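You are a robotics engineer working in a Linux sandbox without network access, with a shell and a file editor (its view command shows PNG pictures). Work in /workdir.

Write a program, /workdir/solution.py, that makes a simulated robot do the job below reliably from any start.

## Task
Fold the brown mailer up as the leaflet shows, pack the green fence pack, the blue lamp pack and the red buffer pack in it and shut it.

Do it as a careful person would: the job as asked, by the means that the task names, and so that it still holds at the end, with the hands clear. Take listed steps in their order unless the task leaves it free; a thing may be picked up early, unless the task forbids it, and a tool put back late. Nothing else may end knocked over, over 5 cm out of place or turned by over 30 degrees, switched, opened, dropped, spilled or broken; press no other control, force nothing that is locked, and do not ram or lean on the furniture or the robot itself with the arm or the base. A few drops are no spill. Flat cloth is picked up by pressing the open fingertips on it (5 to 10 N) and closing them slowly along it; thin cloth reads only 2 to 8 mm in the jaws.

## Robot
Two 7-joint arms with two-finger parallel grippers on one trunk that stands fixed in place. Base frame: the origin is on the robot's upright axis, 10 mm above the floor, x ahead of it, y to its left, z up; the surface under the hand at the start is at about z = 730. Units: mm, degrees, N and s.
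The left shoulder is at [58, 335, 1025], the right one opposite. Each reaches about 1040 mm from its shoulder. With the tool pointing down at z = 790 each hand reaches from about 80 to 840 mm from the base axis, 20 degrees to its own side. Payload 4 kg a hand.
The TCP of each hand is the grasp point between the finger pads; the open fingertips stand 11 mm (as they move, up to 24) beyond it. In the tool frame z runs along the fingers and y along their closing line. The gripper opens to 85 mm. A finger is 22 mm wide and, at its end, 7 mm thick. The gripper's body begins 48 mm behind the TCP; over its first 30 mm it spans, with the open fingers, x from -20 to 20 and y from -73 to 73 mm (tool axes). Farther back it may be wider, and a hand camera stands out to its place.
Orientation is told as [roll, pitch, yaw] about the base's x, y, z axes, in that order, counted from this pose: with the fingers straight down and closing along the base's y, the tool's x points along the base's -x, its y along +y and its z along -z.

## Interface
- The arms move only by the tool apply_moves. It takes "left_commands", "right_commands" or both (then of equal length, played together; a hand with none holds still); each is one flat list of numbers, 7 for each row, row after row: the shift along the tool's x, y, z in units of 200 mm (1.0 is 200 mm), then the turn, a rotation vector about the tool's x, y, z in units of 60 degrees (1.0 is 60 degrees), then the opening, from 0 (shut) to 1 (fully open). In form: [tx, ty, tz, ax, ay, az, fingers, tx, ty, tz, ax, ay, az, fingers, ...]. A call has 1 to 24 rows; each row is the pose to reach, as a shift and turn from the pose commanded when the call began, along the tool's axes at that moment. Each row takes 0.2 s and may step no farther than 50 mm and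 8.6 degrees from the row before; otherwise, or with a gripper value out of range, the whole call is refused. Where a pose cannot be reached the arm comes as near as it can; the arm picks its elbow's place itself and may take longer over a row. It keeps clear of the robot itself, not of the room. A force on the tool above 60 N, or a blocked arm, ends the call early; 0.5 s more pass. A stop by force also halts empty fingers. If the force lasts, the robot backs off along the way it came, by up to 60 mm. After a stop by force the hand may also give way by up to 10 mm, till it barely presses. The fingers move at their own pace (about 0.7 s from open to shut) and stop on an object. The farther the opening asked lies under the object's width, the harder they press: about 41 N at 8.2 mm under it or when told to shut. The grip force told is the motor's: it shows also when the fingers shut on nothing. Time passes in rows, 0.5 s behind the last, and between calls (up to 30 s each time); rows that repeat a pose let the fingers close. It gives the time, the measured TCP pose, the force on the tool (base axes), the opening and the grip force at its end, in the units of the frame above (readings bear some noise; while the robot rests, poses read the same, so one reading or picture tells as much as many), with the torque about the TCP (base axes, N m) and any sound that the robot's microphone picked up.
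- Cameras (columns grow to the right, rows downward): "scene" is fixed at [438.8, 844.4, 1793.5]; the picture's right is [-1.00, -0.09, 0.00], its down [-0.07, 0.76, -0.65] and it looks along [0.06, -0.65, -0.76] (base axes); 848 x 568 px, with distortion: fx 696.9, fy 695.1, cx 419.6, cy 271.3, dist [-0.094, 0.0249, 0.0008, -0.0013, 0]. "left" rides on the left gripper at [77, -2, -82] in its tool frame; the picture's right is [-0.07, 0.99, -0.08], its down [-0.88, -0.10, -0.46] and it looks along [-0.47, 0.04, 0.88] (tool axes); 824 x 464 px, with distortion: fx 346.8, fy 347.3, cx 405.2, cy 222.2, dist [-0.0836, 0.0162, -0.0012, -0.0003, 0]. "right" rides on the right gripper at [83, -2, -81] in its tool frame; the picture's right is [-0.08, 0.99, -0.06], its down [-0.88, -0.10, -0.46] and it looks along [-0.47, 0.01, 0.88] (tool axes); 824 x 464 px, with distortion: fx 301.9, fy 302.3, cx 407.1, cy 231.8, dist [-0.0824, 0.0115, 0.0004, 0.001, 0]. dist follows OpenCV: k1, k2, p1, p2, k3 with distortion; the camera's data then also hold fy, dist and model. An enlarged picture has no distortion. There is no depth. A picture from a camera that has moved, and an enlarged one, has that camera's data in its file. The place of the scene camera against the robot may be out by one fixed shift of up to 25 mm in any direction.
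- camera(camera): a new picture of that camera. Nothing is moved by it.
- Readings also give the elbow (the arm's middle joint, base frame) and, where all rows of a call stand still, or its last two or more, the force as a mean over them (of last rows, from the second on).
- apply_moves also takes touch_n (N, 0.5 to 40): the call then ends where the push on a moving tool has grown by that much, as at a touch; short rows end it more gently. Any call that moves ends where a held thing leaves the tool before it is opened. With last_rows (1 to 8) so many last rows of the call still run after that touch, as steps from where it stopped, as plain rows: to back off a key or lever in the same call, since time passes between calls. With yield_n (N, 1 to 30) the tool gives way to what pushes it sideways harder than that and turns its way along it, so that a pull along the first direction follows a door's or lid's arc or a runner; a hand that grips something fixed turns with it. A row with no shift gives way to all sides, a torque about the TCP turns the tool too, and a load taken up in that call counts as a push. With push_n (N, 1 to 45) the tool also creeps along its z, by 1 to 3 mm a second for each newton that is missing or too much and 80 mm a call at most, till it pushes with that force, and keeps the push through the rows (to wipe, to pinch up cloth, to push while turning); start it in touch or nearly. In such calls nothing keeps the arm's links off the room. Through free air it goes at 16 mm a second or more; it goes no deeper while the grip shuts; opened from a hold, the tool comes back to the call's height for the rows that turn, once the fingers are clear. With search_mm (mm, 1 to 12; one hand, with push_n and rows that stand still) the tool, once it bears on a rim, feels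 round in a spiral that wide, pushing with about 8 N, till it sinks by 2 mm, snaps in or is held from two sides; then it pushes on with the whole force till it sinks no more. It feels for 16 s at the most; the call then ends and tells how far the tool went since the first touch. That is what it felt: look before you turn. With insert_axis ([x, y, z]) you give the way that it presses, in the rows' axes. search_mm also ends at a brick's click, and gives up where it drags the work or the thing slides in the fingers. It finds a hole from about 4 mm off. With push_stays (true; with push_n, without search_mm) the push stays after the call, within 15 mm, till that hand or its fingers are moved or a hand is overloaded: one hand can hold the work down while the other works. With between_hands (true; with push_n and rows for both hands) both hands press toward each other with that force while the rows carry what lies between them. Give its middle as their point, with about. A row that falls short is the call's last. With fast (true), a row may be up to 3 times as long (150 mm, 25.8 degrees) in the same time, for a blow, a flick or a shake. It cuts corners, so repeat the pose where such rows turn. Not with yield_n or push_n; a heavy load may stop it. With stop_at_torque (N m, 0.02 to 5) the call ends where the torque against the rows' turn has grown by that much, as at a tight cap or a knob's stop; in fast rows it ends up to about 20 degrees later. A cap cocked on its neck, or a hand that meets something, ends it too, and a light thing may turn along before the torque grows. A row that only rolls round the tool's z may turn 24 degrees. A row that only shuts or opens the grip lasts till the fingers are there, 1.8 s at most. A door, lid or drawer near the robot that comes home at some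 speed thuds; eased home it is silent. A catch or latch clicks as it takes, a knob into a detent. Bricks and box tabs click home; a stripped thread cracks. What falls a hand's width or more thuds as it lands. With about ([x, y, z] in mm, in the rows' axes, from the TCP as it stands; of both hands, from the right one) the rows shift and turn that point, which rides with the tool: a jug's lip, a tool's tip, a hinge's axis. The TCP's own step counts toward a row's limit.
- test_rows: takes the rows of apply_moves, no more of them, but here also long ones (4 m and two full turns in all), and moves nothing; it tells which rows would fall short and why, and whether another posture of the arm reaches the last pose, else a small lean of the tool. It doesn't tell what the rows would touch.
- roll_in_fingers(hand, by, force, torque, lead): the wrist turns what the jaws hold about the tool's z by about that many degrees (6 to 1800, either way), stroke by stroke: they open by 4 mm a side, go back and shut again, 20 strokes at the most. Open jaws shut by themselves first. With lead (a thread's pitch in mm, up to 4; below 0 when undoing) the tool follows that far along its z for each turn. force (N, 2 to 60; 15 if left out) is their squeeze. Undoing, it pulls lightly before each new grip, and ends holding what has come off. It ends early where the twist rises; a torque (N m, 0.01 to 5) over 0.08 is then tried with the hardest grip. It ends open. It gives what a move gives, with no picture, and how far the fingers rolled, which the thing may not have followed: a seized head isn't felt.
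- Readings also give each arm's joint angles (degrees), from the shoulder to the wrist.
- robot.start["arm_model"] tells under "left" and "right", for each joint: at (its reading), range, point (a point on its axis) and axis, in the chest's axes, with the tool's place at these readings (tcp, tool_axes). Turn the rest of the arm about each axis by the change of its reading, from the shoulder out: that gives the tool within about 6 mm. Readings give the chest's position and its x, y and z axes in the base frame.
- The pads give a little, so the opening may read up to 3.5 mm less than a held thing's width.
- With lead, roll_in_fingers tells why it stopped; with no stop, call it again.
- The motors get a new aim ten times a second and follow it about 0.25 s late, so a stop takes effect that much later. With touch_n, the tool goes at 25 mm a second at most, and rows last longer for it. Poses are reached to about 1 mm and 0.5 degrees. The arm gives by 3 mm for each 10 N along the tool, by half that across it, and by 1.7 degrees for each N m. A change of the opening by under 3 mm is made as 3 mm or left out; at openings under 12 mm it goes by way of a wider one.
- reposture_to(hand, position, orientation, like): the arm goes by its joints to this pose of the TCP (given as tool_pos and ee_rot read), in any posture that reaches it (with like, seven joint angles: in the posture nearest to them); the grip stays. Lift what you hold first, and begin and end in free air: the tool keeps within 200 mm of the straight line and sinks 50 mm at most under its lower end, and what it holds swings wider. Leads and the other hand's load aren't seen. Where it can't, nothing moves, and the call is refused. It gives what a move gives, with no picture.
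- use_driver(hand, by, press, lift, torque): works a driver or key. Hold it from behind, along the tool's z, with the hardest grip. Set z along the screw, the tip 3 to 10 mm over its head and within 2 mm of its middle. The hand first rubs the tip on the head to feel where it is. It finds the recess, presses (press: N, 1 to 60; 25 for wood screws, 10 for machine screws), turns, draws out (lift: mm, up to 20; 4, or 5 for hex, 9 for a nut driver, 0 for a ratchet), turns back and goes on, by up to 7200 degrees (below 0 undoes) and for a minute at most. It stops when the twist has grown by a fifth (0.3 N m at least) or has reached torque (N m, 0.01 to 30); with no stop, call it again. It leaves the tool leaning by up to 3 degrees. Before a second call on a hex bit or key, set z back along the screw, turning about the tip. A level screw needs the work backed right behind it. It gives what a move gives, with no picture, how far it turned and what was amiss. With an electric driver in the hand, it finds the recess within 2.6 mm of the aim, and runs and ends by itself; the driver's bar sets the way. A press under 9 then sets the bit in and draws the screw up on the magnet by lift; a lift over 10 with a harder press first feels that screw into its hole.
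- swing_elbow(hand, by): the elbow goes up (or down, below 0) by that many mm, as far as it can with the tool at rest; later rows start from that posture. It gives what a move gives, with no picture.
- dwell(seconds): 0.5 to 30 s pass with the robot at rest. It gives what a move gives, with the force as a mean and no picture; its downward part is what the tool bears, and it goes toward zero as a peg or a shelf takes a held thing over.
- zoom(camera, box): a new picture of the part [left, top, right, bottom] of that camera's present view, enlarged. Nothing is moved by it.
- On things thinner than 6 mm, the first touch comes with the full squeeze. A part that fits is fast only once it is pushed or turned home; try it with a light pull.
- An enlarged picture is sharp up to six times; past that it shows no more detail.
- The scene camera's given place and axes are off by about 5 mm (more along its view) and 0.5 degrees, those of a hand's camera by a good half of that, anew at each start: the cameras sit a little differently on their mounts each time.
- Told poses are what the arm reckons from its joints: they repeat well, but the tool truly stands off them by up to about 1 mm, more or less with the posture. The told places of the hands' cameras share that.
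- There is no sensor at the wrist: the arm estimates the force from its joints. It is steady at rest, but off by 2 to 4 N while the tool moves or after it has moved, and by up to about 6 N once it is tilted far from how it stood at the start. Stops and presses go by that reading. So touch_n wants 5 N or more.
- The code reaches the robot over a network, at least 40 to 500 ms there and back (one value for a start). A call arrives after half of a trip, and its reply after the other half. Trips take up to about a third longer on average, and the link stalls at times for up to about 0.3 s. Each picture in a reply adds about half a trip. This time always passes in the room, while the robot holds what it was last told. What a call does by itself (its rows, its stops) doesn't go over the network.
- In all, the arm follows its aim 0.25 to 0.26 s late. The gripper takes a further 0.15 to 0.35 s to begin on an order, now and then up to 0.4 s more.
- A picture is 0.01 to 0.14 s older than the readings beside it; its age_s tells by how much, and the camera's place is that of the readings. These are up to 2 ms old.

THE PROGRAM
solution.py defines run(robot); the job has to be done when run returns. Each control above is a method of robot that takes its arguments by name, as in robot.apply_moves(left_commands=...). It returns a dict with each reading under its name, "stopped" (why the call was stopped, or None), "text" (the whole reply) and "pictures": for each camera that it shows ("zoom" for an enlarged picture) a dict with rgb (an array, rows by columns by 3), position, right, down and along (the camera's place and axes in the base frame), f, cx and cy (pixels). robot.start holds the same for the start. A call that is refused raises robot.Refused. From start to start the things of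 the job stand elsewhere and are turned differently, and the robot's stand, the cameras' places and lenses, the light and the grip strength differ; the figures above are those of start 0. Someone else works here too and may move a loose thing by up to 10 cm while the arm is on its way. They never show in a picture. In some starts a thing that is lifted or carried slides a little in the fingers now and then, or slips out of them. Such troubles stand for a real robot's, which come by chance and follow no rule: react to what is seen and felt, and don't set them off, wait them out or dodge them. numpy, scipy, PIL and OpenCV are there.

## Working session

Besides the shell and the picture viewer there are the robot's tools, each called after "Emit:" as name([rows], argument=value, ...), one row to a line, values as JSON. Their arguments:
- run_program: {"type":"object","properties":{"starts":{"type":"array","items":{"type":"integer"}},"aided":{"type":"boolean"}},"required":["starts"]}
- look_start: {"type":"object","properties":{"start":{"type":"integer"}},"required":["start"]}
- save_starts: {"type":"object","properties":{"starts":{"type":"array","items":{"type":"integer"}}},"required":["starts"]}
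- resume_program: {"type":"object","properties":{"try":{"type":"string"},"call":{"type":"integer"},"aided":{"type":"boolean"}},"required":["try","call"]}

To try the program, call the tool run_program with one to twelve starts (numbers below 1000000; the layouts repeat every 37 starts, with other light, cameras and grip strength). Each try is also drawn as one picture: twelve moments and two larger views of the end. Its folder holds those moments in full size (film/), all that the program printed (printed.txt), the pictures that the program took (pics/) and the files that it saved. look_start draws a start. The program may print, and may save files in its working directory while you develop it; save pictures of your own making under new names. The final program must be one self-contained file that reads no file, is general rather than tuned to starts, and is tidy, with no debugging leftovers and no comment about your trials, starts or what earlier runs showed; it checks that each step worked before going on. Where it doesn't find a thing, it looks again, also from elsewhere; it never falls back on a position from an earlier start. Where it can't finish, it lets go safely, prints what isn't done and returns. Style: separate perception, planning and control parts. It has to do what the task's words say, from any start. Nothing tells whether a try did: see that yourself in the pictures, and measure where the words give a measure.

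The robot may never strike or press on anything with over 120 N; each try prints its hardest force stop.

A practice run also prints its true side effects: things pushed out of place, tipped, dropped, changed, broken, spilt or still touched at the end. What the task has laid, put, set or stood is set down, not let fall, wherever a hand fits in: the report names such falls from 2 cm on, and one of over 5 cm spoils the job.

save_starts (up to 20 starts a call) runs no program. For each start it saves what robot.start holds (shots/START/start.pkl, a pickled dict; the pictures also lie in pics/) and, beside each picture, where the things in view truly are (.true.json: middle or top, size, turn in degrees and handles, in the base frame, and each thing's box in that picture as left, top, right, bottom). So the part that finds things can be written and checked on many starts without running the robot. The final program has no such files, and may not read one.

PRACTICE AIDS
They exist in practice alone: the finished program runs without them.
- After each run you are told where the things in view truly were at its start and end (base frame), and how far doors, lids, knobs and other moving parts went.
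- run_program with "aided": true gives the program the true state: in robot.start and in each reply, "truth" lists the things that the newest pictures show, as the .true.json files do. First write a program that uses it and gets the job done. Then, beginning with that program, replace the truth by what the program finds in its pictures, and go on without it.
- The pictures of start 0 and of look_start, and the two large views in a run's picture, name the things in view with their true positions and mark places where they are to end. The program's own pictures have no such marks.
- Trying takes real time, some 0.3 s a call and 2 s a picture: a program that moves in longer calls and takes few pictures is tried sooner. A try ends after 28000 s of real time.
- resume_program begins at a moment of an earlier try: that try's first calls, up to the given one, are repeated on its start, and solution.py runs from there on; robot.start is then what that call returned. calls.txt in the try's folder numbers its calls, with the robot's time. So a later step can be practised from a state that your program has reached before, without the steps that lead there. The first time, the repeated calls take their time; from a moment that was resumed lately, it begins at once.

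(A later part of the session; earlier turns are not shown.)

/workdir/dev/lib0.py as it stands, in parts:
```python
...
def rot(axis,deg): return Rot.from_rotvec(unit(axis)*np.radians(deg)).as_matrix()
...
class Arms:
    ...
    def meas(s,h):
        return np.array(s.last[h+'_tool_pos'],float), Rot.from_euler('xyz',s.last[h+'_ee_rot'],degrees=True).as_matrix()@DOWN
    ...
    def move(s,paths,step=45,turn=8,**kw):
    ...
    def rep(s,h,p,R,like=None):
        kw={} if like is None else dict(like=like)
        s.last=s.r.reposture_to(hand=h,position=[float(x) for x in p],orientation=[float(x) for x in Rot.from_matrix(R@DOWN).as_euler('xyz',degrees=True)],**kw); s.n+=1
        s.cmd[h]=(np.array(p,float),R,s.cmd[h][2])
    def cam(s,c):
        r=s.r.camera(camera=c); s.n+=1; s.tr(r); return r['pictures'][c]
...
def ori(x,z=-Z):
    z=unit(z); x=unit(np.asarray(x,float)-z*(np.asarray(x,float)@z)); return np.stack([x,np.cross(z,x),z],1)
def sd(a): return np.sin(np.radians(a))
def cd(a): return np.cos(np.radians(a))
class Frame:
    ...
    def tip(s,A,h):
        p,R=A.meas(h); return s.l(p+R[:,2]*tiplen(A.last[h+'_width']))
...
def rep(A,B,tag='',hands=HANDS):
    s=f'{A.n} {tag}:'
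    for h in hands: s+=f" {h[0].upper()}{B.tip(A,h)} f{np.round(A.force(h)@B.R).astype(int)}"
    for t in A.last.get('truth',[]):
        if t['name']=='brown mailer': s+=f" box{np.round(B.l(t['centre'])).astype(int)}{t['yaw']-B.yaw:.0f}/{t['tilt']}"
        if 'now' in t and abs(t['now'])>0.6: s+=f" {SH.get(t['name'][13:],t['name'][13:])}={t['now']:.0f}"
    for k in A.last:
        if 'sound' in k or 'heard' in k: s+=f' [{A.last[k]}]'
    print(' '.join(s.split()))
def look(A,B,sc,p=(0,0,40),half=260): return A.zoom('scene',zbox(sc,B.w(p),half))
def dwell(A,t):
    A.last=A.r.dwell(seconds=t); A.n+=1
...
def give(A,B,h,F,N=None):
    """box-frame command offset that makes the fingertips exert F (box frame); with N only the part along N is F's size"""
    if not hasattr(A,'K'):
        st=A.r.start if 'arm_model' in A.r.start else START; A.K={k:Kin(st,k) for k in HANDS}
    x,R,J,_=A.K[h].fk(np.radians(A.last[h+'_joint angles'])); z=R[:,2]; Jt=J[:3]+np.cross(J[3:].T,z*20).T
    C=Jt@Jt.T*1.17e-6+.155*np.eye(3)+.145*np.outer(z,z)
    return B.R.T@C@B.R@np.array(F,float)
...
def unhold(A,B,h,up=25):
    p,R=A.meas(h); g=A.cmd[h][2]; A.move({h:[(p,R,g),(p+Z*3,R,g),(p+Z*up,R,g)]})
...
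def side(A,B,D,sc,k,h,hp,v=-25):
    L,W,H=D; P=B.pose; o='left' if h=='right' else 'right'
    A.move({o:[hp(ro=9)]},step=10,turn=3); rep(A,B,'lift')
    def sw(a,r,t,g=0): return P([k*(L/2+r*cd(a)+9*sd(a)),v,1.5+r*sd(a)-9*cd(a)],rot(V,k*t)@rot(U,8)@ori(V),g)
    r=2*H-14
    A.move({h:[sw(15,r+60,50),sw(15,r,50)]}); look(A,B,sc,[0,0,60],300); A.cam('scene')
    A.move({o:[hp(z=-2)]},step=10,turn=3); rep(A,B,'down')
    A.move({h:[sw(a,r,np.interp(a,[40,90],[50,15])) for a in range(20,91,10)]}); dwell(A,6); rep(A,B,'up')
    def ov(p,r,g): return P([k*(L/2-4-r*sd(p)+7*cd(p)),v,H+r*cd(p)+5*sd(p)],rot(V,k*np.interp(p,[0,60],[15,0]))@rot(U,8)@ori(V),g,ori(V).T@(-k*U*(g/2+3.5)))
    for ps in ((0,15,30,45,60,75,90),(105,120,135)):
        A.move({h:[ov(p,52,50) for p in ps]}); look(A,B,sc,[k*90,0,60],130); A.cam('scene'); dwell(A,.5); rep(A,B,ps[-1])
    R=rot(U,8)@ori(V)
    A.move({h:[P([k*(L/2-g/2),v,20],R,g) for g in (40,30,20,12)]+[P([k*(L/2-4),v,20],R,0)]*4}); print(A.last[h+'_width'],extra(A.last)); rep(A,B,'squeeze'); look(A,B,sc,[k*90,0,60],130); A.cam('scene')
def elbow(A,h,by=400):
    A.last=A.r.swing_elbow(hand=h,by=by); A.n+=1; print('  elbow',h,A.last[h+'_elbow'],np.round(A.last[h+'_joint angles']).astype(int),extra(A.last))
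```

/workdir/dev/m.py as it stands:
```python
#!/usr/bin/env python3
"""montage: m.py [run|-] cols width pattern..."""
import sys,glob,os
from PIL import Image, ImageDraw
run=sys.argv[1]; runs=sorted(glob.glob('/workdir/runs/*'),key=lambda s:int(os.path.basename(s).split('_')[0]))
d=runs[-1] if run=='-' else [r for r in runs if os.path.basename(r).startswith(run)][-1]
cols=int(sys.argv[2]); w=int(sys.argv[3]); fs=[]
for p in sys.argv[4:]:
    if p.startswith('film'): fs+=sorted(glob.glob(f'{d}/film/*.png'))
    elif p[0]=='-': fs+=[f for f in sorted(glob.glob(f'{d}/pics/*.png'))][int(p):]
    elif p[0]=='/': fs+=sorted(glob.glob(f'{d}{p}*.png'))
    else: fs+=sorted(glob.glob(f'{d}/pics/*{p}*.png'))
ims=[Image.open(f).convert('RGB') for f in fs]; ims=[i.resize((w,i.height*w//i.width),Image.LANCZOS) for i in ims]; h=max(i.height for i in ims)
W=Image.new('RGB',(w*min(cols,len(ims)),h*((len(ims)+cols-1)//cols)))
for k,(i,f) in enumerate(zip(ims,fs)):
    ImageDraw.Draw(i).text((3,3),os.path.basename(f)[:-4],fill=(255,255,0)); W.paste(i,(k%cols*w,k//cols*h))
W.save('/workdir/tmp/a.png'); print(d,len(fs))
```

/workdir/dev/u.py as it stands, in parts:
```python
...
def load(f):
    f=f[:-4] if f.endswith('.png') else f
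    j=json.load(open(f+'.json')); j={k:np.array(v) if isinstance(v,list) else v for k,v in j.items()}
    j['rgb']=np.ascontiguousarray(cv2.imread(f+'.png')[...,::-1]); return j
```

```bash
cd /workdir
cat > dev/e.py <<'E'
def run(robot):
    A=Arms(robot); B=Frame([466,-4,741.5],-92.6); D=L,W,H=211,134,67
    sc=A.cam('scene'); P=B.pose; h='left'; o='right'; k=-1
    c=A.cmd[o]; A.cmd[o]=(c[0]+B.R@give(A,B,o,-20*Z),c[1],c[2])
    RP=rot(U,33)@ori(V); ue=L/2-4
    A.move({h:[P([-ue,4.4,10.8],RP,20)]*4}); dwell(A,2); rep(A,B,'open',[h]); look(A,B,sc,[-100,0,40],110);  A.cam('left'); print(A.T['brown mailer back wall']['now'])
    p0=np.array([-ue,8,27.]); A.move({h:[P(p0,RP,20)]})
    A.move({h:[P(p0,RP,0)]}); print(A.last['left_width']); rep(A,B,'pinch',[h])
    for d in (8,14,20,26,30):
        A.move({h:[P(p0-Z*d-V*d/8,RP,0)]},step=3); rep(A,B,d,[h])
    A.move({h:[(*A.meas(h),0)]},step=3); rep(A,B,'relax',[h]); t=B.tip(A,h); A.cam('scene')
    def hp(g=0,z=0,ro=0):
        Q=rot(V,-ro); c=np.array([-L/2,0,0]); return P(c+Q@(t-c)+Z*(z+ro*1.5),Q@RP,g)
    unhold(A,B,o); A.move({o:[P([260,-25,120],rot(V,50)@ori(V),0)]})
    elbow(A,o); rep(A,B,'el'); side(A,B,D,sc,1,'right',hp)
    R=rot(U,8)@ori(V); h='right'; k=1; v=-25
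    for g in (14,30):
        A.move({h:[P([k*(L/2-g/2+1),v,20],R,g)]*3}); rep(A,B,g,[h])
E
sed -i 's/A.move({h:\[ov(p,52,50) for p in ps\]})/A.move({h:[ov(p,47,56) for p in ps]})/' dev/lib0.py
dev/mk
```

```text
(no output)
```

Emit:
resume_program(try="034_start19", call=175, aided=true)

```text
start 19: the program crashed; ended at 810 s after 5 calls; force stops 0; side effects: parcel left front ear is still touched; parcel right side is still touched; picture: runs/038_start19/film.png
truly, at the start (base frame, mm): brown mailer middle [515.0, -13.0, 743.0], turned -103.0 degrees; green fence pack middle [534.0, -325.0, 749.0], turned 155.0 degrees; brown mailer inside top [519.0, -14.0, 744.0], turned -103.0 degrees; blue lamp pack middle [382.0, 306.0, 750.0], turned 89.0 degrees; red buffer pack middle [464.0, 337.0, 749.0], turned -88.0 degrees; brown mailer left inner wall middle [563.0, 195.0, 743.0], turned to 0.0 degrees (shut 90.0, open 0.0); brown mailer left front ear middle [448.0, 139.0, 743.0], turned to -0.0 degrees (shut 90.0, open 0.0); brown mailer left wall top middle [555.0, 160.0, 743.0], turned to 0.0 degrees (shut 90.0, open 0.0); brown mailer left outer wall middle [546.0, 123.0, 743.0], turned to 0.0 degrees (shut 90.0, open 0.0); blue plug middle [546.0, 464.0, 748.0], turned 102.0 degrees; brown mailer right outer wall middle [484.0, -149.0, 743.0], turned to 0.0 degrees (shut 90.0, open 0.0); brown mailer right wall top middle [475.0, -185.0, 743.0], turned to 0.0 degrees (shut 90.0, open 0.0); brown mailer right front ear middle [388.0, -119.0, 743.0], turned to -0.0 degrees (shut 90.0, open 0.0); brown mailer right inner wall middle [467.0, -220.0, 743.0], turned to 0.0 degrees (shut 90.0, open 0.0); brown mailer left back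 ear middle [641.0, 94.0, 743.0], turned to 0.0 degrees (shut 90.0, open 0.0); yellow plug middle [578.0, 486.0, 748.0], turned 103.0 degrees
truly, at the end (base frame, mm): brown mailer middle [465.0, -5.0, 743.0], turned -93.0 degrees; green fence pack middle [534.0, -325.0, 749.0], turned 155.0 degrees; brown mailer inside top [469.0, -5.0, 744.0], turned -93.0 degrees; blue lamp pack middle [382.0, 306.0, 750.0], turned 89.0 degrees; red buffer pack middle [464.0, 337.0, 749.0], turned -88.0 degrees; brown mailer left front ear middle [434.0, 99.0, 774.0], turned to 91.6 degrees (shut 90.0, open 0.0); brown mailer right wall top middle [456.0, -181.0, 743.0], turned to 0.5 degrees (shut 90.0, open 0.0); brown mailer right inner wall middle [454.0, -217.0, 743.0], turned to 0.2 degrees (shut 90.0, open 0.0); brown mailer left outer wall middle [472.0, 135.0, 743.0], turned to 0.0 degrees (shut 90.0, open 0.0); brown mailer right outer wall middle [458.0, -144.0, 743.0], turned to -0.0 degrees (shut 90.0, open 0.0); brown mailer left back ear middle [515.0, 96.0, 781.0], turned to 88.1 degrees (shut 90.0, open 0.0); brown mailer right front ear middle [424.0, -105.0, 774.0], turned to 89.1 degrees (shut 90.0, open 0.0); brown mailer left wall top middle [474.0, 172.0, 743.0], turned to 1.2 degrees (shut 90.0, open 0.0); brown mailer right back ear middle [505.0, -110.0, 781.0], turned to 88.0 degrees (shut 90.0, open 0.0); brown mailer left inner wall middle [476.0, 208.0, 744.0], turned to 1.1 degrees (shut 90.0, open 0.0); brown mailer front wall middle [399.0, -1.0, 776.0], turned to 92.0 degrees (shut 90.0, open 0.0)
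truly, parts that move: brown mailer left inner wall turns from 90 (shut) to 0 (open) degrees: 0 at the start, 0 to 1.1 on the way, 1.1 at the end; brown mailer left front ear turns from 90 (shut) to 0 (open) degrees: -0 at the start, -0 to 92 on the way, 91.6 at the end; brown mailer left wall top turns from 90 (shut) to 0 (open) degrees: 0 at the start, 0 to 1.2 on the way, 1.2 at the end; brown mailer left outer wall turns from 90 (shut) to 0 (open) degrees: 0 at the start, 0 to 0 on the way, 0 at the end; brown mailer right outer wall turns from 90 (shut) to 0 (open) degrees: 0 at the start, 0 to 0 on the way, -0 at the end; brown mailer right wall top turns from 90 (shut) to 0 (open) degrees: 0 at the start, 0 to 0.5 on the way, 0.5 at the end; brown mailer right front ear turns from 90 (shut) to 0 (open) degrees: -0 at the start, -0 to 89.1 on the way, 89.1 at the end; brown mailer right inner wall turns from 90 (shut) to 0 (open) degrees: 0 at the start, 0 to 0.2 on the way, 0.2 at the end
3 open: L[-101. 4.3 10.2] f[3 1 0] box[ 1 -1 2]-0/0 lfe=92 lbe=88 rfe=89 lt=1 rbe=88 li=1 F=92
Traceback (most recent call last):
  File "solution.py", line 221, in run
    try: _run(robot)
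         ~~~~^^^^^^^
  File "solution.py", line 206, in run
    A.move({h:[P([-ue,4.4,10.8],RP,20)]*4}); dwell(A,2); rep(A,B,'open',[h]); look(A,B,sc,[-100,0,40],110);  A.cam('left'); print(A.T['brown mailer back wall']['now'])
                                                                                                                                  ~~~^^^^^^^^^^^^^^^^^^^^^^^^^^
KeyError: 'brown mailer back wall'
```

```bash
cd /workdir && python3 -c "
import pickle
T=pickle.load(open('runs/033_start19/T.pkl','rb'))[0]
print(T['brown mailer left back ear']); print(T['brown mailer']); print(T['green fence pack']); print(T['brown mailer inside']); print(T.get('brown mailer lid')); print(list(T))"; python3 dev/m.py - 2 800 zoom left
```

```text
/workdir/runs/038_start19 2Traceback (most recent call last):
  File "<string>", line 4, in <module>
    print(T['brown mailer left back ear']); print(T['brown mailer']); print(T['green fence pack']); print(T['brown mailer inside']); print(T.get('brown mailer lid')); print(list(T))
          ~^^^^^^^^^^^^^^^^^^^^^^^^^^^^^^
KeyError: 'brown mailer left back ear'
```

View /workdir/tmp/a.png

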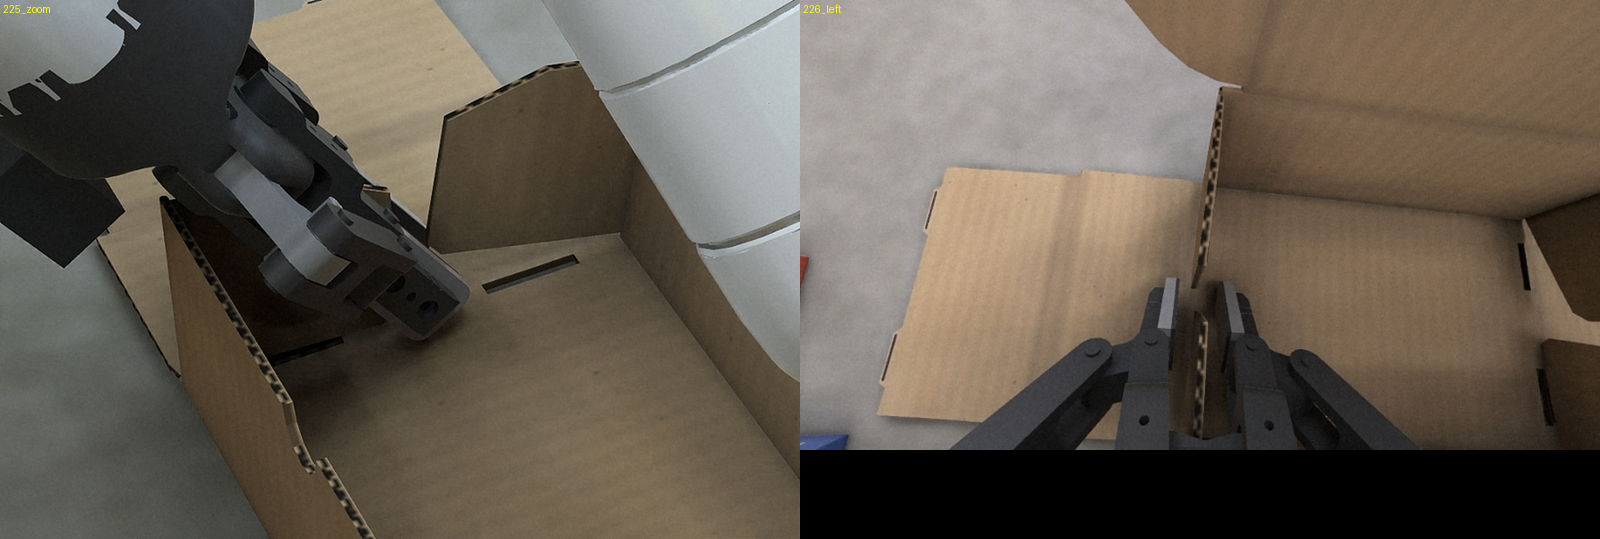

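```bash
cd /workdir && python3 -c "
import pickle
T=pickle.load(open('runs/033_start19/T.pkl','rb'))[0]
for k in ('brown mailer left front ear','brown mailer','green fence pack','brown mailer inside'): print(T.get(k))"
cat >> dev/lib0.py <<'E'
def home(A,h,p,R,g):
    yaw=np.degrees(np.arctan2(-R[1,0],-R[0,0])); k=1 if h=='left' else -1
    yaw=(yaw+32)%360-32 if k>0 else (yaw-34)%360-326
    q=[-18,23,-39,93,15,70,152-yaw] if k>0 else [-3,18,-40,84,12,82,146+yaw]
    A.rep(h,p,R,[float(np.clip(x,-170,170)) for x in q]); print('  home',h,A.last[h+'_elbow'],np.round(A.last[h+'_joint angles']).astype(int))
E
python3 - <<'E'
s=open('/workdir/dev/e.py').read()
a=s.index("dwell(A,2)"); b=s.index("    A.move({h:[P(p0,RP,0)]})")
s=s[:a]+"""A.move({h:[P([-ue,-25,70],RP,20),P([-180,-40,160],RP,20)]})
    RP=rot(U,15)@ori(-V); home(A,h,*P([-180,-40,160],RP,20))
    p0=np.array([-ue,1.5,24.]); A.move({h:[P(p0+[0,-20,70],RP,20)]}); A.cam('left'); A.move({h:[P(p0,RP,20)]}); A.cam('left'); look(A,B,sc,[-100,0,40],110); A.cam('scene')
"""+s[b:]
s=s.replace("-V*d/8","")
open('/workdir/dev/e.py','w').write(s)
E
dev/mk
```

```text
{'name': 'brown mailer left front ear', 'centre': [448.0, 139.0, 743.0], 'handles': [[456.0, 161.0, 743.0]], 'moves': 'turns', 'axis': [0.97, -0.22, 0.0], 'pivot': [439.0, 110.0, 743.0], 'now': -0.0, 'shut_open': [90.0, 0.0]}
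{'name': 'brown mailer', 'centre': [515.0, -13.0, 743.0], 'size': [211.0, 134.0, 3.0], 'yaw': -103.0, 'tilt': 0, 'foot_top_z': [741.0, 744.0]}
{'name': 'green fence pack', 'centre': [534.0, -325.0, 749.0], 'size': [116.0, 55.0, 16.0], 'yaw': 155.0, 'tilt': 0, 'foot_top_z': [741.0, 757.0]}
{'name': 'brown mailer inside', 'top': [519.0, -14.0, 744.0], 'size': [167.0, 107.0], 'yaw': -103.0}
```

Emit:
resume_program(try="034_start19", call=175, aided=true)

```text
start 19: the program ran to its end; ended at 863 s after 41 calls; force stops 0; side effects: parcel left front ear is still touched; parcel left back ear is still touched; parcel right side is still touched; picture: runs/039_start19/film.png
truly, at the start (base frame, mm): brown mailer middle [515.0, -13.0, 743.0], turned -103.0 degrees; green fence pack middle [534.0, -325.0, 749.0], turned 155.0 degrees; brown mailer inside top [519.0, -14.0, 744.0], turned -103.0 degrees; blue lamp pack middle [382.0, 306.0, 750.0], turned 89.0 degrees; red buffer pack middle [464.0, 337.0, 749.0], turned -88.0 degrees; brown mailer left inner wall middle [563.0, 195.0, 743.0], turned to 0.0 degrees (shut 90.0, open 0.0); brown mailer left front ear middle [448.0, 139.0, 743.0], turned to -0.0 degrees (shut 90.0, open 0.0); brown mailer left wall top middle [555.0, 160.0, 743.0], turned to 0.0 degrees (shut 90.0, open 0.0); brown mailer left outer wall middle [546.0, 123.0, 743.0], turned to 0.0 degrees (shut 90.0, open 0.0); blue plug middle [546.0, 464.0, 748.0], turned 102.0 degrees; brown mailer right outer wall middle [484.0, -149.0, 743.0], turned to 0.0 degrees (shut 90.0, open 0.0); brown mailer right wall top middle [475.0, -185.0, 743.0], turned to 0.0 degrees (shut 90.0, open 0.0); brown mailer right front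 ear middle [388.0, -119.0, 743.0], turned to -0.0 degrees (shut 90.0, open 0.0); brown mailer right inner wall middle [467.0, -220.0, 743.0], turned to 0.0 degrees (shut 90.0, open 0.0); brown mailer left back ear middle [641.0, 94.0, 743.0], turned to 0.0 degrees (shut 90.0, open 0.0); yellow plug middle [578.0, 486.0, 748.0], turned 103.0 degrees
truly, at the end (base frame, mm): brown mailer middle [470.0, -2.0, 743.0], turned -91.0 degrees; green fence pack middle [534.0, -325.0, 749.0], turned 155.0 degrees; brown mailer inside top [475.0, -2.0, 744.0], turned -91.0 degrees; blue lamp pack middle [382.0, 306.0, 750.0], turned 89.0 degrees; red buffer pack middle [464.0, 337.0, 749.0], turned -88.0 degrees; brown mailer left front ear middle [435.0, 99.0, 775.0], turned to 93.0 degrees (shut 90.0, open 0.0); brown mailer right inner wall middle [469.0, -100.0, 779.0], turned to 107.3 degrees (shut 90.0, open 0.0); brown mailer right outer wall middle [469.0, -107.0, 777.0], turned to 90.3 degrees (shut 90.0, open 0.0); brown mailer left back ear middle [512.0, 98.0, 778.0], turned to 93.4 degrees (shut 90.0, open 0.0); brown mailer right wall top middle [469.0, -104.0, 811.0], turned to 71.8 degrees (shut 90.0, open 0.0); brown mailer left outer wall middle [472.0, 138.0, 743.0], turned to 0.6 degrees (shut 90.0, open 0.0); brown mailer right back ear middle [509.0, -104.0, 778.0], turned to 90.0 degrees (shut 90.0, open 0.0); brown mailer left wall top middle [473.0, 175.0, 744.0], turned to 1.2 degrees (shut 90.0, open 0.0); brown mailer front wall middle [404.0, -1.0, 776.0], turned to 91.1 degrees (shut 90.0, open 0.0); brown mailer left inner wall middle [473.0, 211.0, 745.0], turned to 1.1 degrees (shut 90.0, open 0.0); brown mailer back wall middle [540.0,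 -3.0, 777.0], turned to 85.0 degrees (shut 90.0, open 0.0)
truly, parts that move: brown mailer left inner wall turns from 90 (shut) to 0 (open) degrees: 0 at the start, 0 to 1.1 on the way, 1.1 at the end; brown mailer left front ear turns from 90 (shut) to 0 (open) degrees: -0 at the start, -0 to 97.7 on the way, 93 at the end; brown mailer left wall top turns from 90 (shut) to 0 (open) degrees: 0 at the start, 0 to 1.2 on the way, 1.2 at the end; brown mailer left outer wall turns from 90 (shut) to 0 (open) degrees: 0 at the start, 0 to 2.2 on the way, 0.6 at the end; brown mailer right outer wall turns from 90 (shut) to 0 (open) degrees: 0 at the start, 0 to 90.3 on the way, 90.3 at the end; brown mailer right wall top turns from 90 (shut) to 0 (open) degrees: 0 at the start, 0 to 90.8 on the way, 71.8 at the end; brown mailer right front ear turns from 90 (shut) to 0 (open) degrees: -0 at the start, -0 to 90 on the way, 90 at the end; brown mailer right inner wall turns from 90 (shut) to 0 (open) degrees: 0 at the start, 0 to 110.6 on the way, 107.3 at the end
  home left [173.1, 343.9, 1430.1] [ -4  16 -37 119  28  38 130]
3.1
11 pinch: L[-100.9 0.9 24.1] f[ 1 1 -1] box[ 0 -1 2]-0/0 lfe=91 lbe=91 rfe=89 lt=1 rbe=88 li=1 F=83
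12 8: L[-98.3 0.9 23.9] f[ 0 -3 14] box[ 0 -1 2]-0/0 lfe=94 lbe=94 rfe=89 lt=1 rbe=88 F=84 li=1
13 14: L[-97. 1.3 21. ] f[ 2 -5 18] box[ 0 -1 2]-0/0 lfe=95 lbe=95 rfe=89 lt=1 rbe=88 F=86 li=1
14 20: L[-100.5 1.8 13.8] f[-1 -3 17] box[ 0 -1 2]-0/0 lfe=92 lbe=92 rfe=89 lt=1 rbe=88 li=1 F=92
15 26: L[-100.5 1.7 13.3] f[-3 -5 28] box[ 0 -1 2]-0/0 lfe=92 lbe=92 rfe=89 lt=1 rbe=88 li=1 F=92
16 30: L[-100.5 1.2 10.1] f[-3 -9 30] box[ 1 -1 2]-0/0 lfe=92 lbe=92 rfe=89 lt=1 rbe=88 li=1 F=92
17 relax: L[-101.2 1.4 9.7] f[ 0 0 -2] box[ 1 -1 2]-0/0 lfe=91 lbe=91 rfe=89 lt=1 rbe=88 li=1 F=92
  elbow right [316.0, -395.0, 1352.0] [ -13   39   20  115  124  -74 -111] ['right hand out of reach, approached as far as the arm can: row 1']
21 el: L[-100.6 1.4 9.8] f[0 0 0] R[258. -24. 121.1] f[1 3 2] box[2 0 2]1/0 lfe=90 lbe=90 lt=1 li=1 F=92 B=90 rw=8
22 lift: L[-102.6 1.6 23.2] f[ 0 1 -1] R[257.9 -24.1 120.8] f[1 3 2] box[ 0 0 30]1/9 lfe=90 lbe=90 lo=2 lt=1 li=1 F=92 B=90
26 down: L[-100.3 1.8 9.1] f[-1 -1 3] R[223.5 -24.9 24. ] f[1 2 0] box[2 0 2]1/1 lfe=91 lbe=90 ri=7 lo=1 rt=8 lt=1 ro=14 li=1 F=92 B=90 lw=1
28 up: L[-102.3 1.5 9.7] f[-5 -1 4] R[113.4 -23.8 120.4] f[2 3 1] box[-6 4 2]2/0 lfe=96 lbe=96 ri=3 lo=1 rt=4 lt=1 rw=81 rfe=90 F=91 ro=86 li=1
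32 90: L[-102.2 1. 9.3] f[-3 -1 1] R[ 85. -24.4 71.2] f[0 2 3] box[-5 5 2]3/0 lfe=95 rt=68 ri=13 lbe=96 lo=1 rfe=90 ro=90 lt=1 rbe=90 rw=79 F=91
36 135: L[-101.8 1.1 9.4] f[-1 -1 2] R[ 93.8 -24.5 36.3] f[-1 1 0] box[-2 5 2]3/0 rfe=90 lfe=93 rt=90 ri=48 ro=88 lbe=94 rbe=89 lt=1 F=91 li=1
9.4 []
37 squeeze: L[-102.3 1.8 9.5] f[-3 0 2] R[100.4 -25. 19.5] f[ 1 -1 4] box[-3 5 2]3/0 rfe=90 lfe=93 ri=111 ro=90 rt=70 lbe=94 rbe=90 lt=1 F=91 li=1
40 14: R[ 99.2 -25. 17.9] f[2 3 1] box[-2 4 2]2/0 rfe=90 lfe=93 ri=108 ro=90 rt=72 lbe=93 rbe=90 lt=1 F=91 li=1
41 30: R[ 90.9 -24.5 18.1] f[ 2 1 -1] box[-2 4 2]2/0 rfe=90 lfe=93 ri=107 ro=90 lbe=93 rt=72 rbe=90 lt=1 F=91 li=1
```

```bash
cd /workdir && python3 dev/m.py - 2 800 zoom left; cp tmp/a.png tmp/b.png; tail -1 runs/039_start19/calls.txt
python3 - <<'E'
s=open('/workdir/dev/lib0.py').read()
s=s.replace("""        if 'now' in t and abs(t['now'])>0.6:""","""        if t['name'].endswith(' ear') and abs(t['axis'][2])>.3: a=np.array(t['axis'])@B.R; a*=np.sign(a[2]); wa[t['name'].split()[3][0].upper()]=90+np.degrees(np.arctan2(a[1],a[2]))*(1 if 'front' in t['name'] else -1)
        if 'now' in t and abs(t['now'])>1.6:""").replace("""    s=f'{A.n} {tag}:'""","""    s=f'{A.n} {tag}:'; wa={}""").replace("""    for k in A.last:
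        if 'sound'""","""    for k in wa:
        if f' {k}=' not in s: s+=f' {k}~{wa[k]:.0f}'
    for k in A.last:
        if 'sound'""")
open('/workdir/dev/lib0.py','w').write(s)
E
cat > dev/e.py <<'E'
def run(robot):
    A=Arms(robot); B=Frame([470,-2,741.5],-90.7); D=L,W,H=211,134,67
    sc=A.cam('scene'); P=B.pose; h='right'; k=1; v=-25
    R=rot(U,8)@ori(V)
    A.move({h:[P([L/2-14,v,H+15],R,30),P([L/2-4,-10,H+15],R,0)]}); A.cam('right'); rep(A,B,'off',[h])
    for d in (0,3,6,9,13):
        A.move({h:[P([L/2-4,-10,H+5-d],R,0)]},step=3); rep(A,B,d,[h])
    A.move({h:[P([L/2-4,-10,H+15],R,0)]}); rep(A,B,'off',[h])
    A.move({h:[P([L/2-4,-60,H+40],R,0),P([L/2+100,-80,H+100],R,0)]})
    look(A,B,sc,[0,0,60],200); A.cam('scene'); dwell(A,5); rep(A,B,'away',[h])
E
dev/mk
```

```text
/workdir/runs/039_start19 7
216 862.7 s apply_moves
```

View /workdir/tmp/b.png

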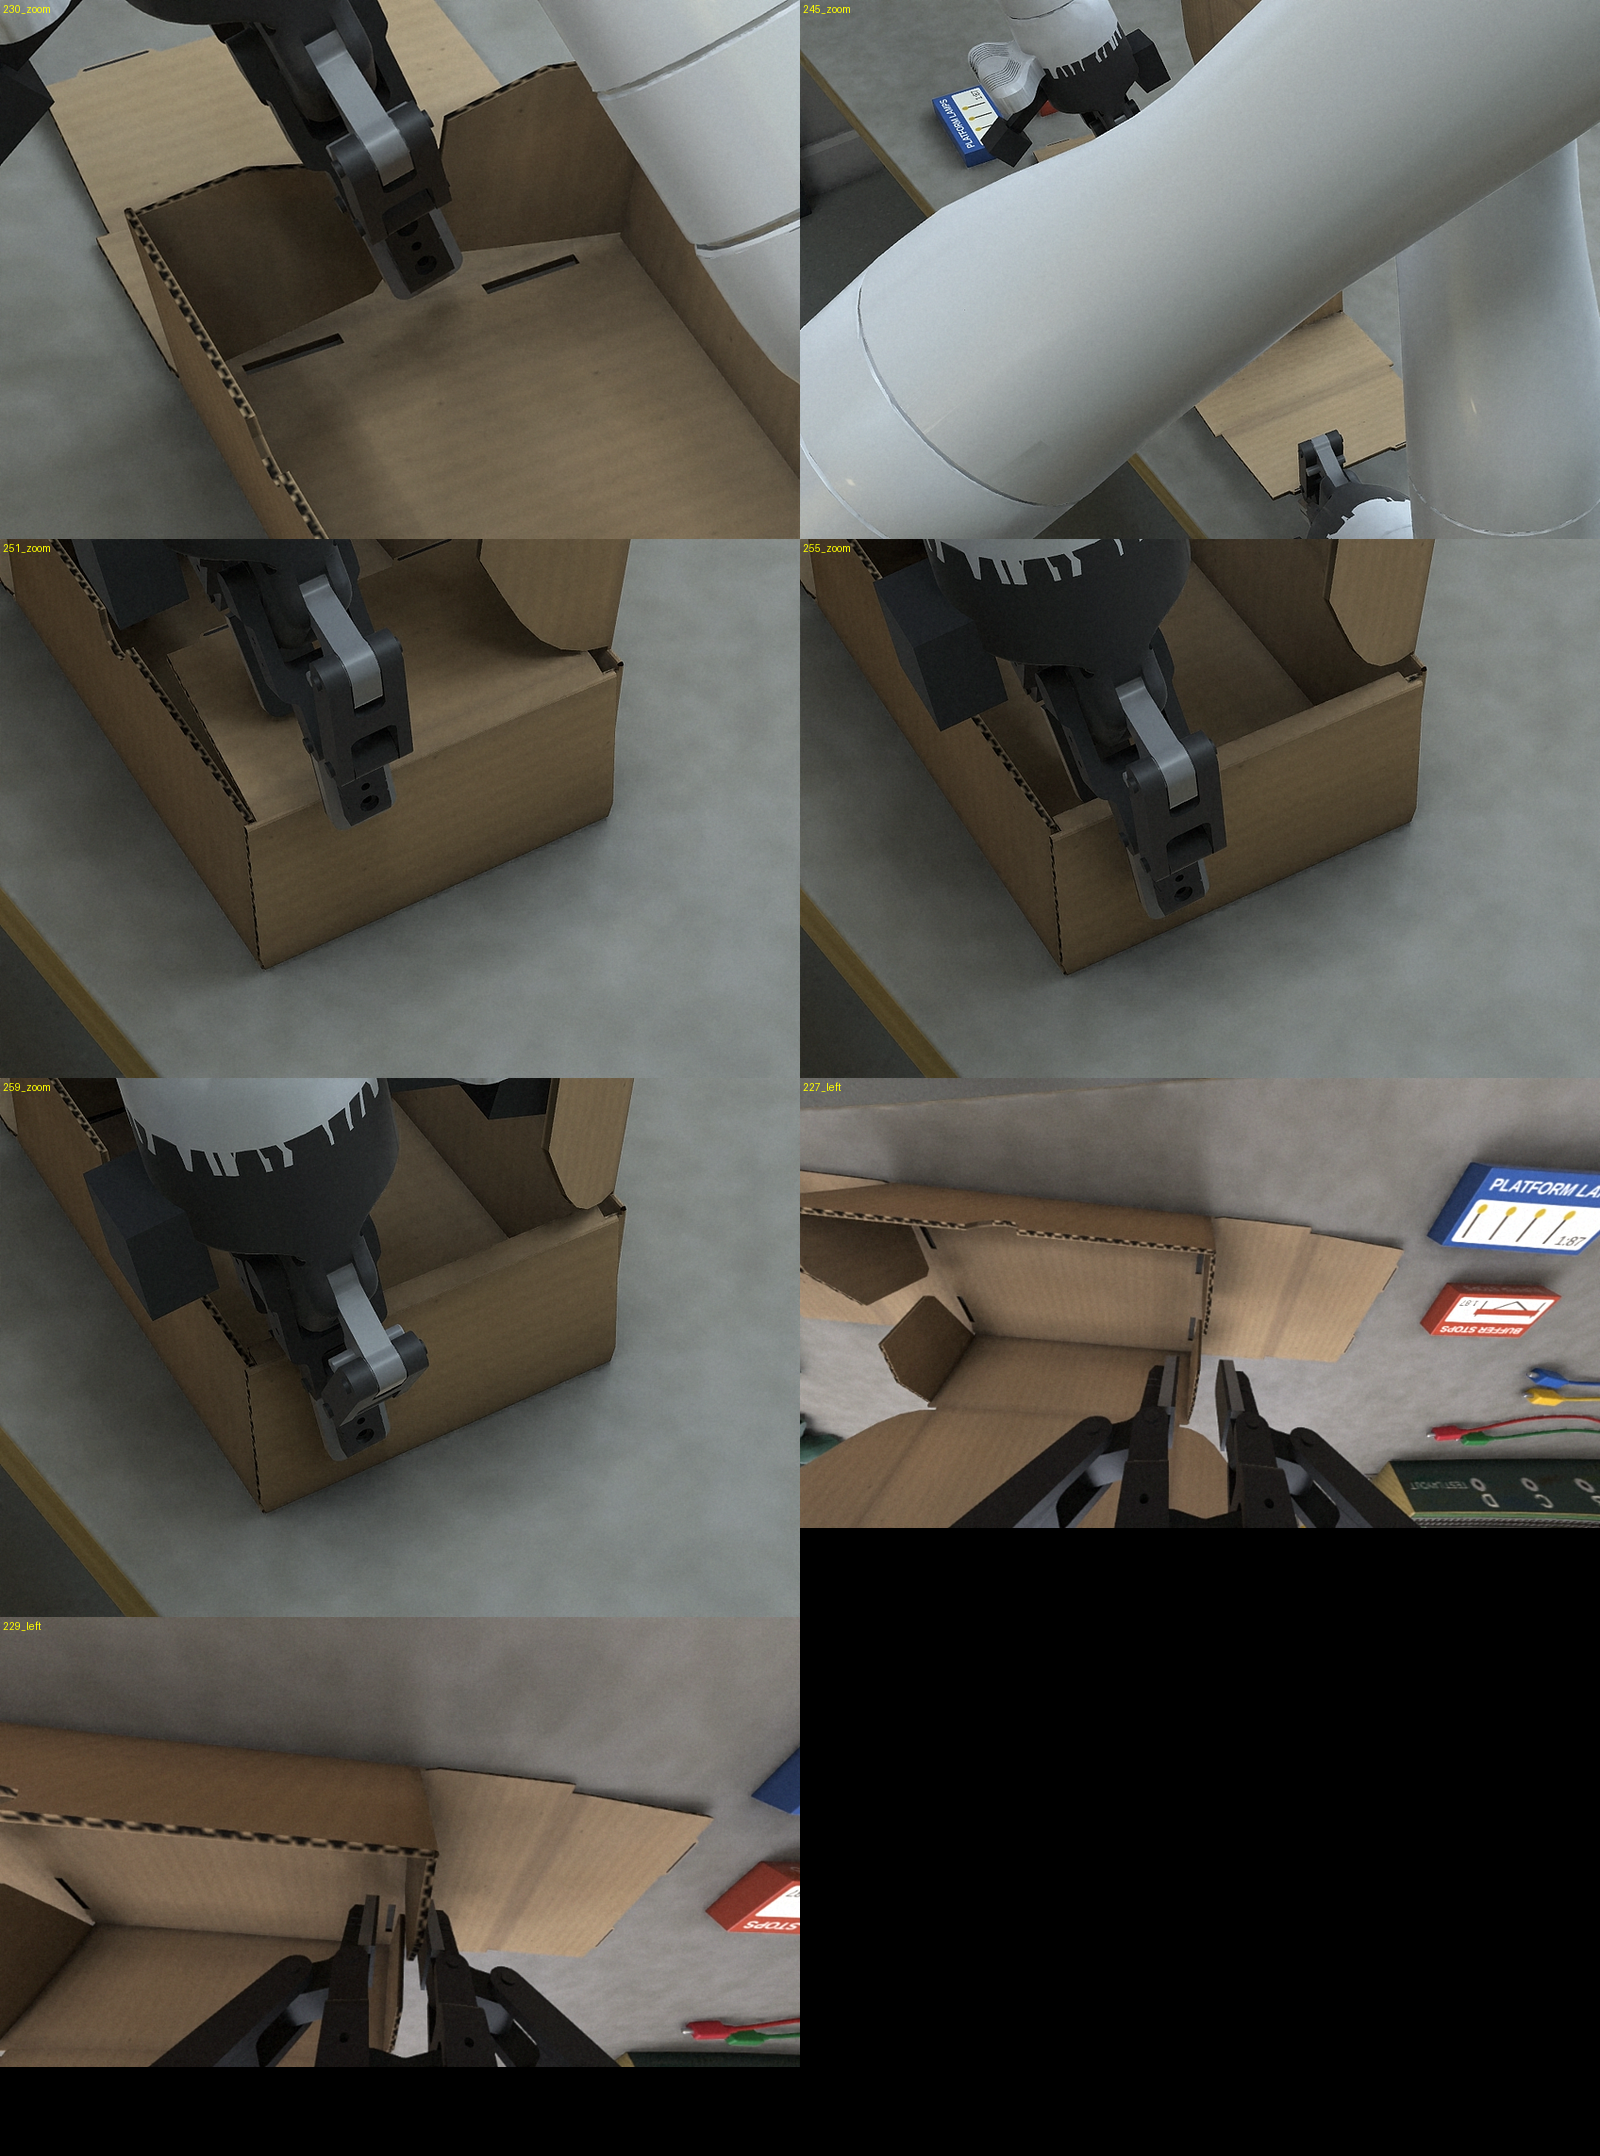

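Emit:
resume_program(try="039_start19", call=216, aided=true)

```text
start 19: the program ran to its end; ended at 879 s after 13 calls; force stops 0; side effects: parcel left front ear is still touched; parcel left back ear is still touched; picture: runs/040_start19/film.png
truly, at the start (base frame, mm): brown mailer middle [515.0, -13.0, 743.0], turned -103.0 degrees; green fence pack middle [534.0, -325.0, 749.0], turned 155.0 degrees; brown mailer inside top [519.0, -14.0, 744.0], turned -103.0 degrees; blue lamp pack middle [382.0, 306.0, 750.0], turned 89.0 degrees; red buffer pack middle [464.0, 337.0, 749.0], turned -88.0 degrees; brown mailer left inner wall middle [563.0, 195.0, 743.0], turned to 0.0 degrees (shut 90.0, open 0.0); brown mailer left front ear middle [448.0, 139.0, 743.0], turned to -0.0 degrees (shut 90.0, open 0.0); brown mailer left wall top middle [555.0, 160.0, 743.0], turned to 0.0 degrees (shut 90.0, open 0.0); brown mailer left outer wall middle [546.0, 123.0, 743.0], turned to 0.0 degrees (shut 90.0, open 0.0); blue plug middle [546.0, 464.0, 748.0], turned 102.0 degrees; brown mailer right outer wall middle [484.0, -149.0, 743.0], turned to 0.0 degrees (shut 90.0, open 0.0); brown mailer right wall top middle [475.0, -185.0, 743.0], turned to 0.0 degrees (shut 90.0, open 0.0); brown mailer right front ear middle [388.0, -119.0, 743.0], turned to -0.0 degrees (shut 90.0, open 0.0); brown mailer right inner wall middle [467.0, -220.0, 743.0], turned to 0.0 degrees (shut 90.0, open 0.0); brown mailer left back ear middle [641.0, 94.0, 743.0], turned to 0.0 degrees (shut 90.0, open 0.0); yellow plug middle [578.0, 486.0, 748.0], turned 103.0 degrees
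truly, at the end (base frame, mm): brown mailer middle [469.0, -4.0, 743.0], turned -91.0 degrees; green fence pack middle [534.0, -325.0, 749.0], turned 155.0 degrees; brown mailer inside top [474.0, -4.0, 744.0], turned -91.0 degrees; blue lamp pack middle [382.0, 306.0, 750.0], turned 89.0 degrees; red buffer pack middle [464.0, 337.0, 749.0], turned -88.0 degrees; brown mailer left front ear middle [435.0, 98.0, 775.0], turned to 91.7 degrees (shut 90.0, open 0.0); brown mailer left back ear middle [511.0, 97.0, 777.0], turned to 92.0 degrees (shut 90.0, open 0.0); brown mailer left outer wall middle [472.0, 136.0, 743.0], turned to 0.5 degrees (shut 90.0, open 0.0); brown mailer left wall top middle [472.0, 173.0, 744.0], turned to 1.2 degrees (shut 90.0, open 0.0); brown mailer left inner wall middle [473.0, 210.0, 745.0], turned to 1.1 degrees (shut 90.0, open 0.0); brown mailer front wall middle [403.0, -3.0, 776.0], turned to 91.2 degrees (shut 90.0, open 0.0); brown mailer back wall middle [539.0, -5.0, 777.0], turned to 85.3 degrees (shut 90.0, open 0.0); brown mailer left lid wing middle [552.0, 115.0, 875.0], turned to 1.1 degrees (shut 90.0, open 0.0); brown mailer lid middle [550.0, -5.0, 875.0], turned to -2.5 degrees (shut 90.0, open 0.0); brown mailer right wall top middle [468.0, -106.0, 810.0], turned to 89.4 degrees (shut 90.0, open 0.0); brown mailer right lid wing middle [527.0, -111.0, 878.0], turned to 61.0 degrees (shut 90.0, open 0.0)
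truly, parts that move: brown mailer left inner wall turns from 90 (shut) to 0 (open) degrees: 0 at the start, 0 to 1.1 on the way, 1.1 at the end; brown mailer left front ear turns from 90 (shut) to 0 (open) degrees: -0 at the start, -0 to 97.7 on the way, 91.7 at the end; brown mailer left wall top turns from 90 (shut) to 0 (open) degrees: 0 at the start, 0 to 1.2 on the way, 1.2 at the end; brown mailer left outer wall turns from 90 (shut) to 0 (open) degrees: 0 at the start, 0 to 2.2 on the way, 0.5 at the end; brown mailer right outer wall turns from 90 (shut) to 0 (open) degrees: 0 at the start, 0 to 90.3 on the way, 89.6 at the end; brown mailer right wall top turns from 90 (shut) to 0 (open) degrees: 0 at the start, 0 to 90.8 on the way, 89.4 at the end; brown mailer right front ear turns from 90 (shut) to 0 (open) degrees: -0 at the start, -0 to 90 on the way, 89.6 at the end; brown mailer right inner wall turns from 90 (shut) to 0 (open) degrees: 0 at the start, 0 to 110.6 on the way, 90 at the end
3 off: R[101.7 -10.1 81.9] f[ 1 2 -1] box[1 0 2]-0/0 lfe=93 rt=72 lbe=93 ri=107 ro=90 rfe=90 rw=61 rbe=90 F=91 B~85
4 0: R[101. -9.9 72.8] f[1 2 2] box[1 0 2]-0/0 rt=73 lfe=92 lbe=93 ri=106 ro=90 rfe=90 rbe=90 rw=61 F=91 B~85
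5 3: R[100.8 -10.1 72.3] f[-2 1 6] box[1 0 2]-0/0 rt=77 lfe=92 lbe=93 ri=102 ro=90 rfe=90 rbe=90 rw=61 F=91 B~85
  ! 6 heard: click, click
6 6: R[100.7 -10.1 71.8] f[-1 0 13] box[1 0 2]-0/0 rt=81 lfe=92 lbe=93 ri=98 ro=90 rfe=90 rbe=90 rw=61 F=91 B~85 [click, click]
7 9: R[100.6 -10.5 71.6] f[-1 -2 20] box[1 0 2]-0/0 rt=81 lfe=92 lbe=93 ri=98 ro=90 rfe=90 rbe=90 rw=61 F=91 B~85
8 13: R[100.2 -10.2 70.8] f[ 0 -3 26] box[1 0 2]-0/0 rt=89 lfe=92 lbe=93 ri=90 ro=90 rfe=90 rbe=90 rw=61 F=91 B~85
9 off: R[102. -10.8 81.4] f[ 1 3 -1] box[1 0 2]-0/0 lfe=92 rt=89 lbe=92 ri=90 ro=90 rfe=90 rw=61 rbe=90 F~91 B~85
13 away: R[205.4 -80.3 166.6] f[ 1 2 -2] box[ 2 -1 2]-0/0 lfe=92 lbe=92 F=91 B=85 lid=-2 rt=89 rw=61
```

```bash
cd /workdir
tail -1 runs/040_start19/calls.txt
cat >> dev/lib0.py <<'E'
def side(A,B,D,sc,k,h,hp,v=-10):
    L,W,H=D; P=B.pose; o='left' if h=='right' else 'right'; R=rot(U,5)@ori(-V)
    A.move({o:[hp(ro=9)]},step=10,turn=3); rep(A,B,'lift',[h])
    def sw(a,r,t,g=0): return P([k*(L/2+r*cd(a)+9*sd(a)),v,1.5+r*sd(a)-9*cd(a)],rot(V,k*t)@R,g)
    r=2*H-14
    A.move({h:[sw(15,r+60,50),sw(15,r,50)]}); A.cam('scene')
    A.move({o:[hp(z=-2)]},step=10,turn=3); rep(A,B,'down',[h])
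    A.move({h:[sw(a,r,np.interp(a,[40,90],[50,15])) for a in range(20,91,10)]}); dwell(A,6); rep(A,B,'up',[h])
    def ov(p,r,g): return P([k*(L/2-4-r*sd(p)+7*cd(p)),v,H+r*cd(p)+5*sd(p)],rot(V,k*np.interp(p,[0,60],[15,0]))@R,g,ori(-V).T@(-k*U*(g/2+3.5)))
    for ps in ((0,15,30,45,60,75,90),(105,120,135)):
        A.move({h:[ov(p,47,56) for p in ps]}); A.cam(h); dwell(A,.5); rep(A,B,ps[-1],[h])
    dwell(A,6)
    A.move({h:[P([k*(L/2-g/2),v,20],R,g) for g in (40,30,20,12)]+[P([k*(L/2-4),v,20],R,0)]*4}); print(A.last[h+'_width']); rep(A,B,'squeeze',[h])
    A.move({h:[P([k*(L/2-4),v,20],R,22)]*3+[P([k*(L/2-4),v,H+15],R,22),P([k*(L/2-4),0,H+15],R,0)]}); rep(A,B,'off',[h])
    A.move({h:[P([k*(L/2-4),0,H+5],R,0),P([k*(L/2-4),0,H+3]+give(A,B,h,-28*Z),R,0)]},step=3); rep(A,B,'press',[h])
    A.move({h:[P([k*(L/2-4),0,H+25],R,0)]})
E
cat > dev/e.py <<'E'
def run(robot):
    A=Arms(robot); B=Frame([469,-4,741.5],-90.9); D=L,W,H=211,134,67
    sc=A.cam('scene'); P=B.pose; h='left'; o='right'; k=-1
    RP=rot(U,22)@ori(-V); t=np.array([L/2-3.5,-25,35])
    home(A,o,*P([180,-60,170],RP,0))
    def hp(g=0,z=0,ro=0):
        Q=rot(V,ro); c=np.array([L/2,0,0]); return P(c+Q@(t-c)+Z*(z+ro*1.5),Q@RP,g)
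    A.move({o:[P(t+[0,-25,70],RP,30),hp(30)]}); A.move({o:[hp()]}); print(A.last['right_width'])
    p,R=A.meas(h); A.move({h:[(p,R,20)]*4+[(p-R[:,2]*90,R,20),P([-260,-10,120],rot(V,-50)@ori(-V),0)]})
    side(A,B,D,sc,k,h,hp)
    A.move({h:[P([-200,-60,200],ori(-V),0)]}); look(A,B,sc,[0,0,60],200); A.cam('scene'); dwell(A,.5); rep(A,B,'end')
E
dev/mk
```

```text
229 878.7 s dwell
```

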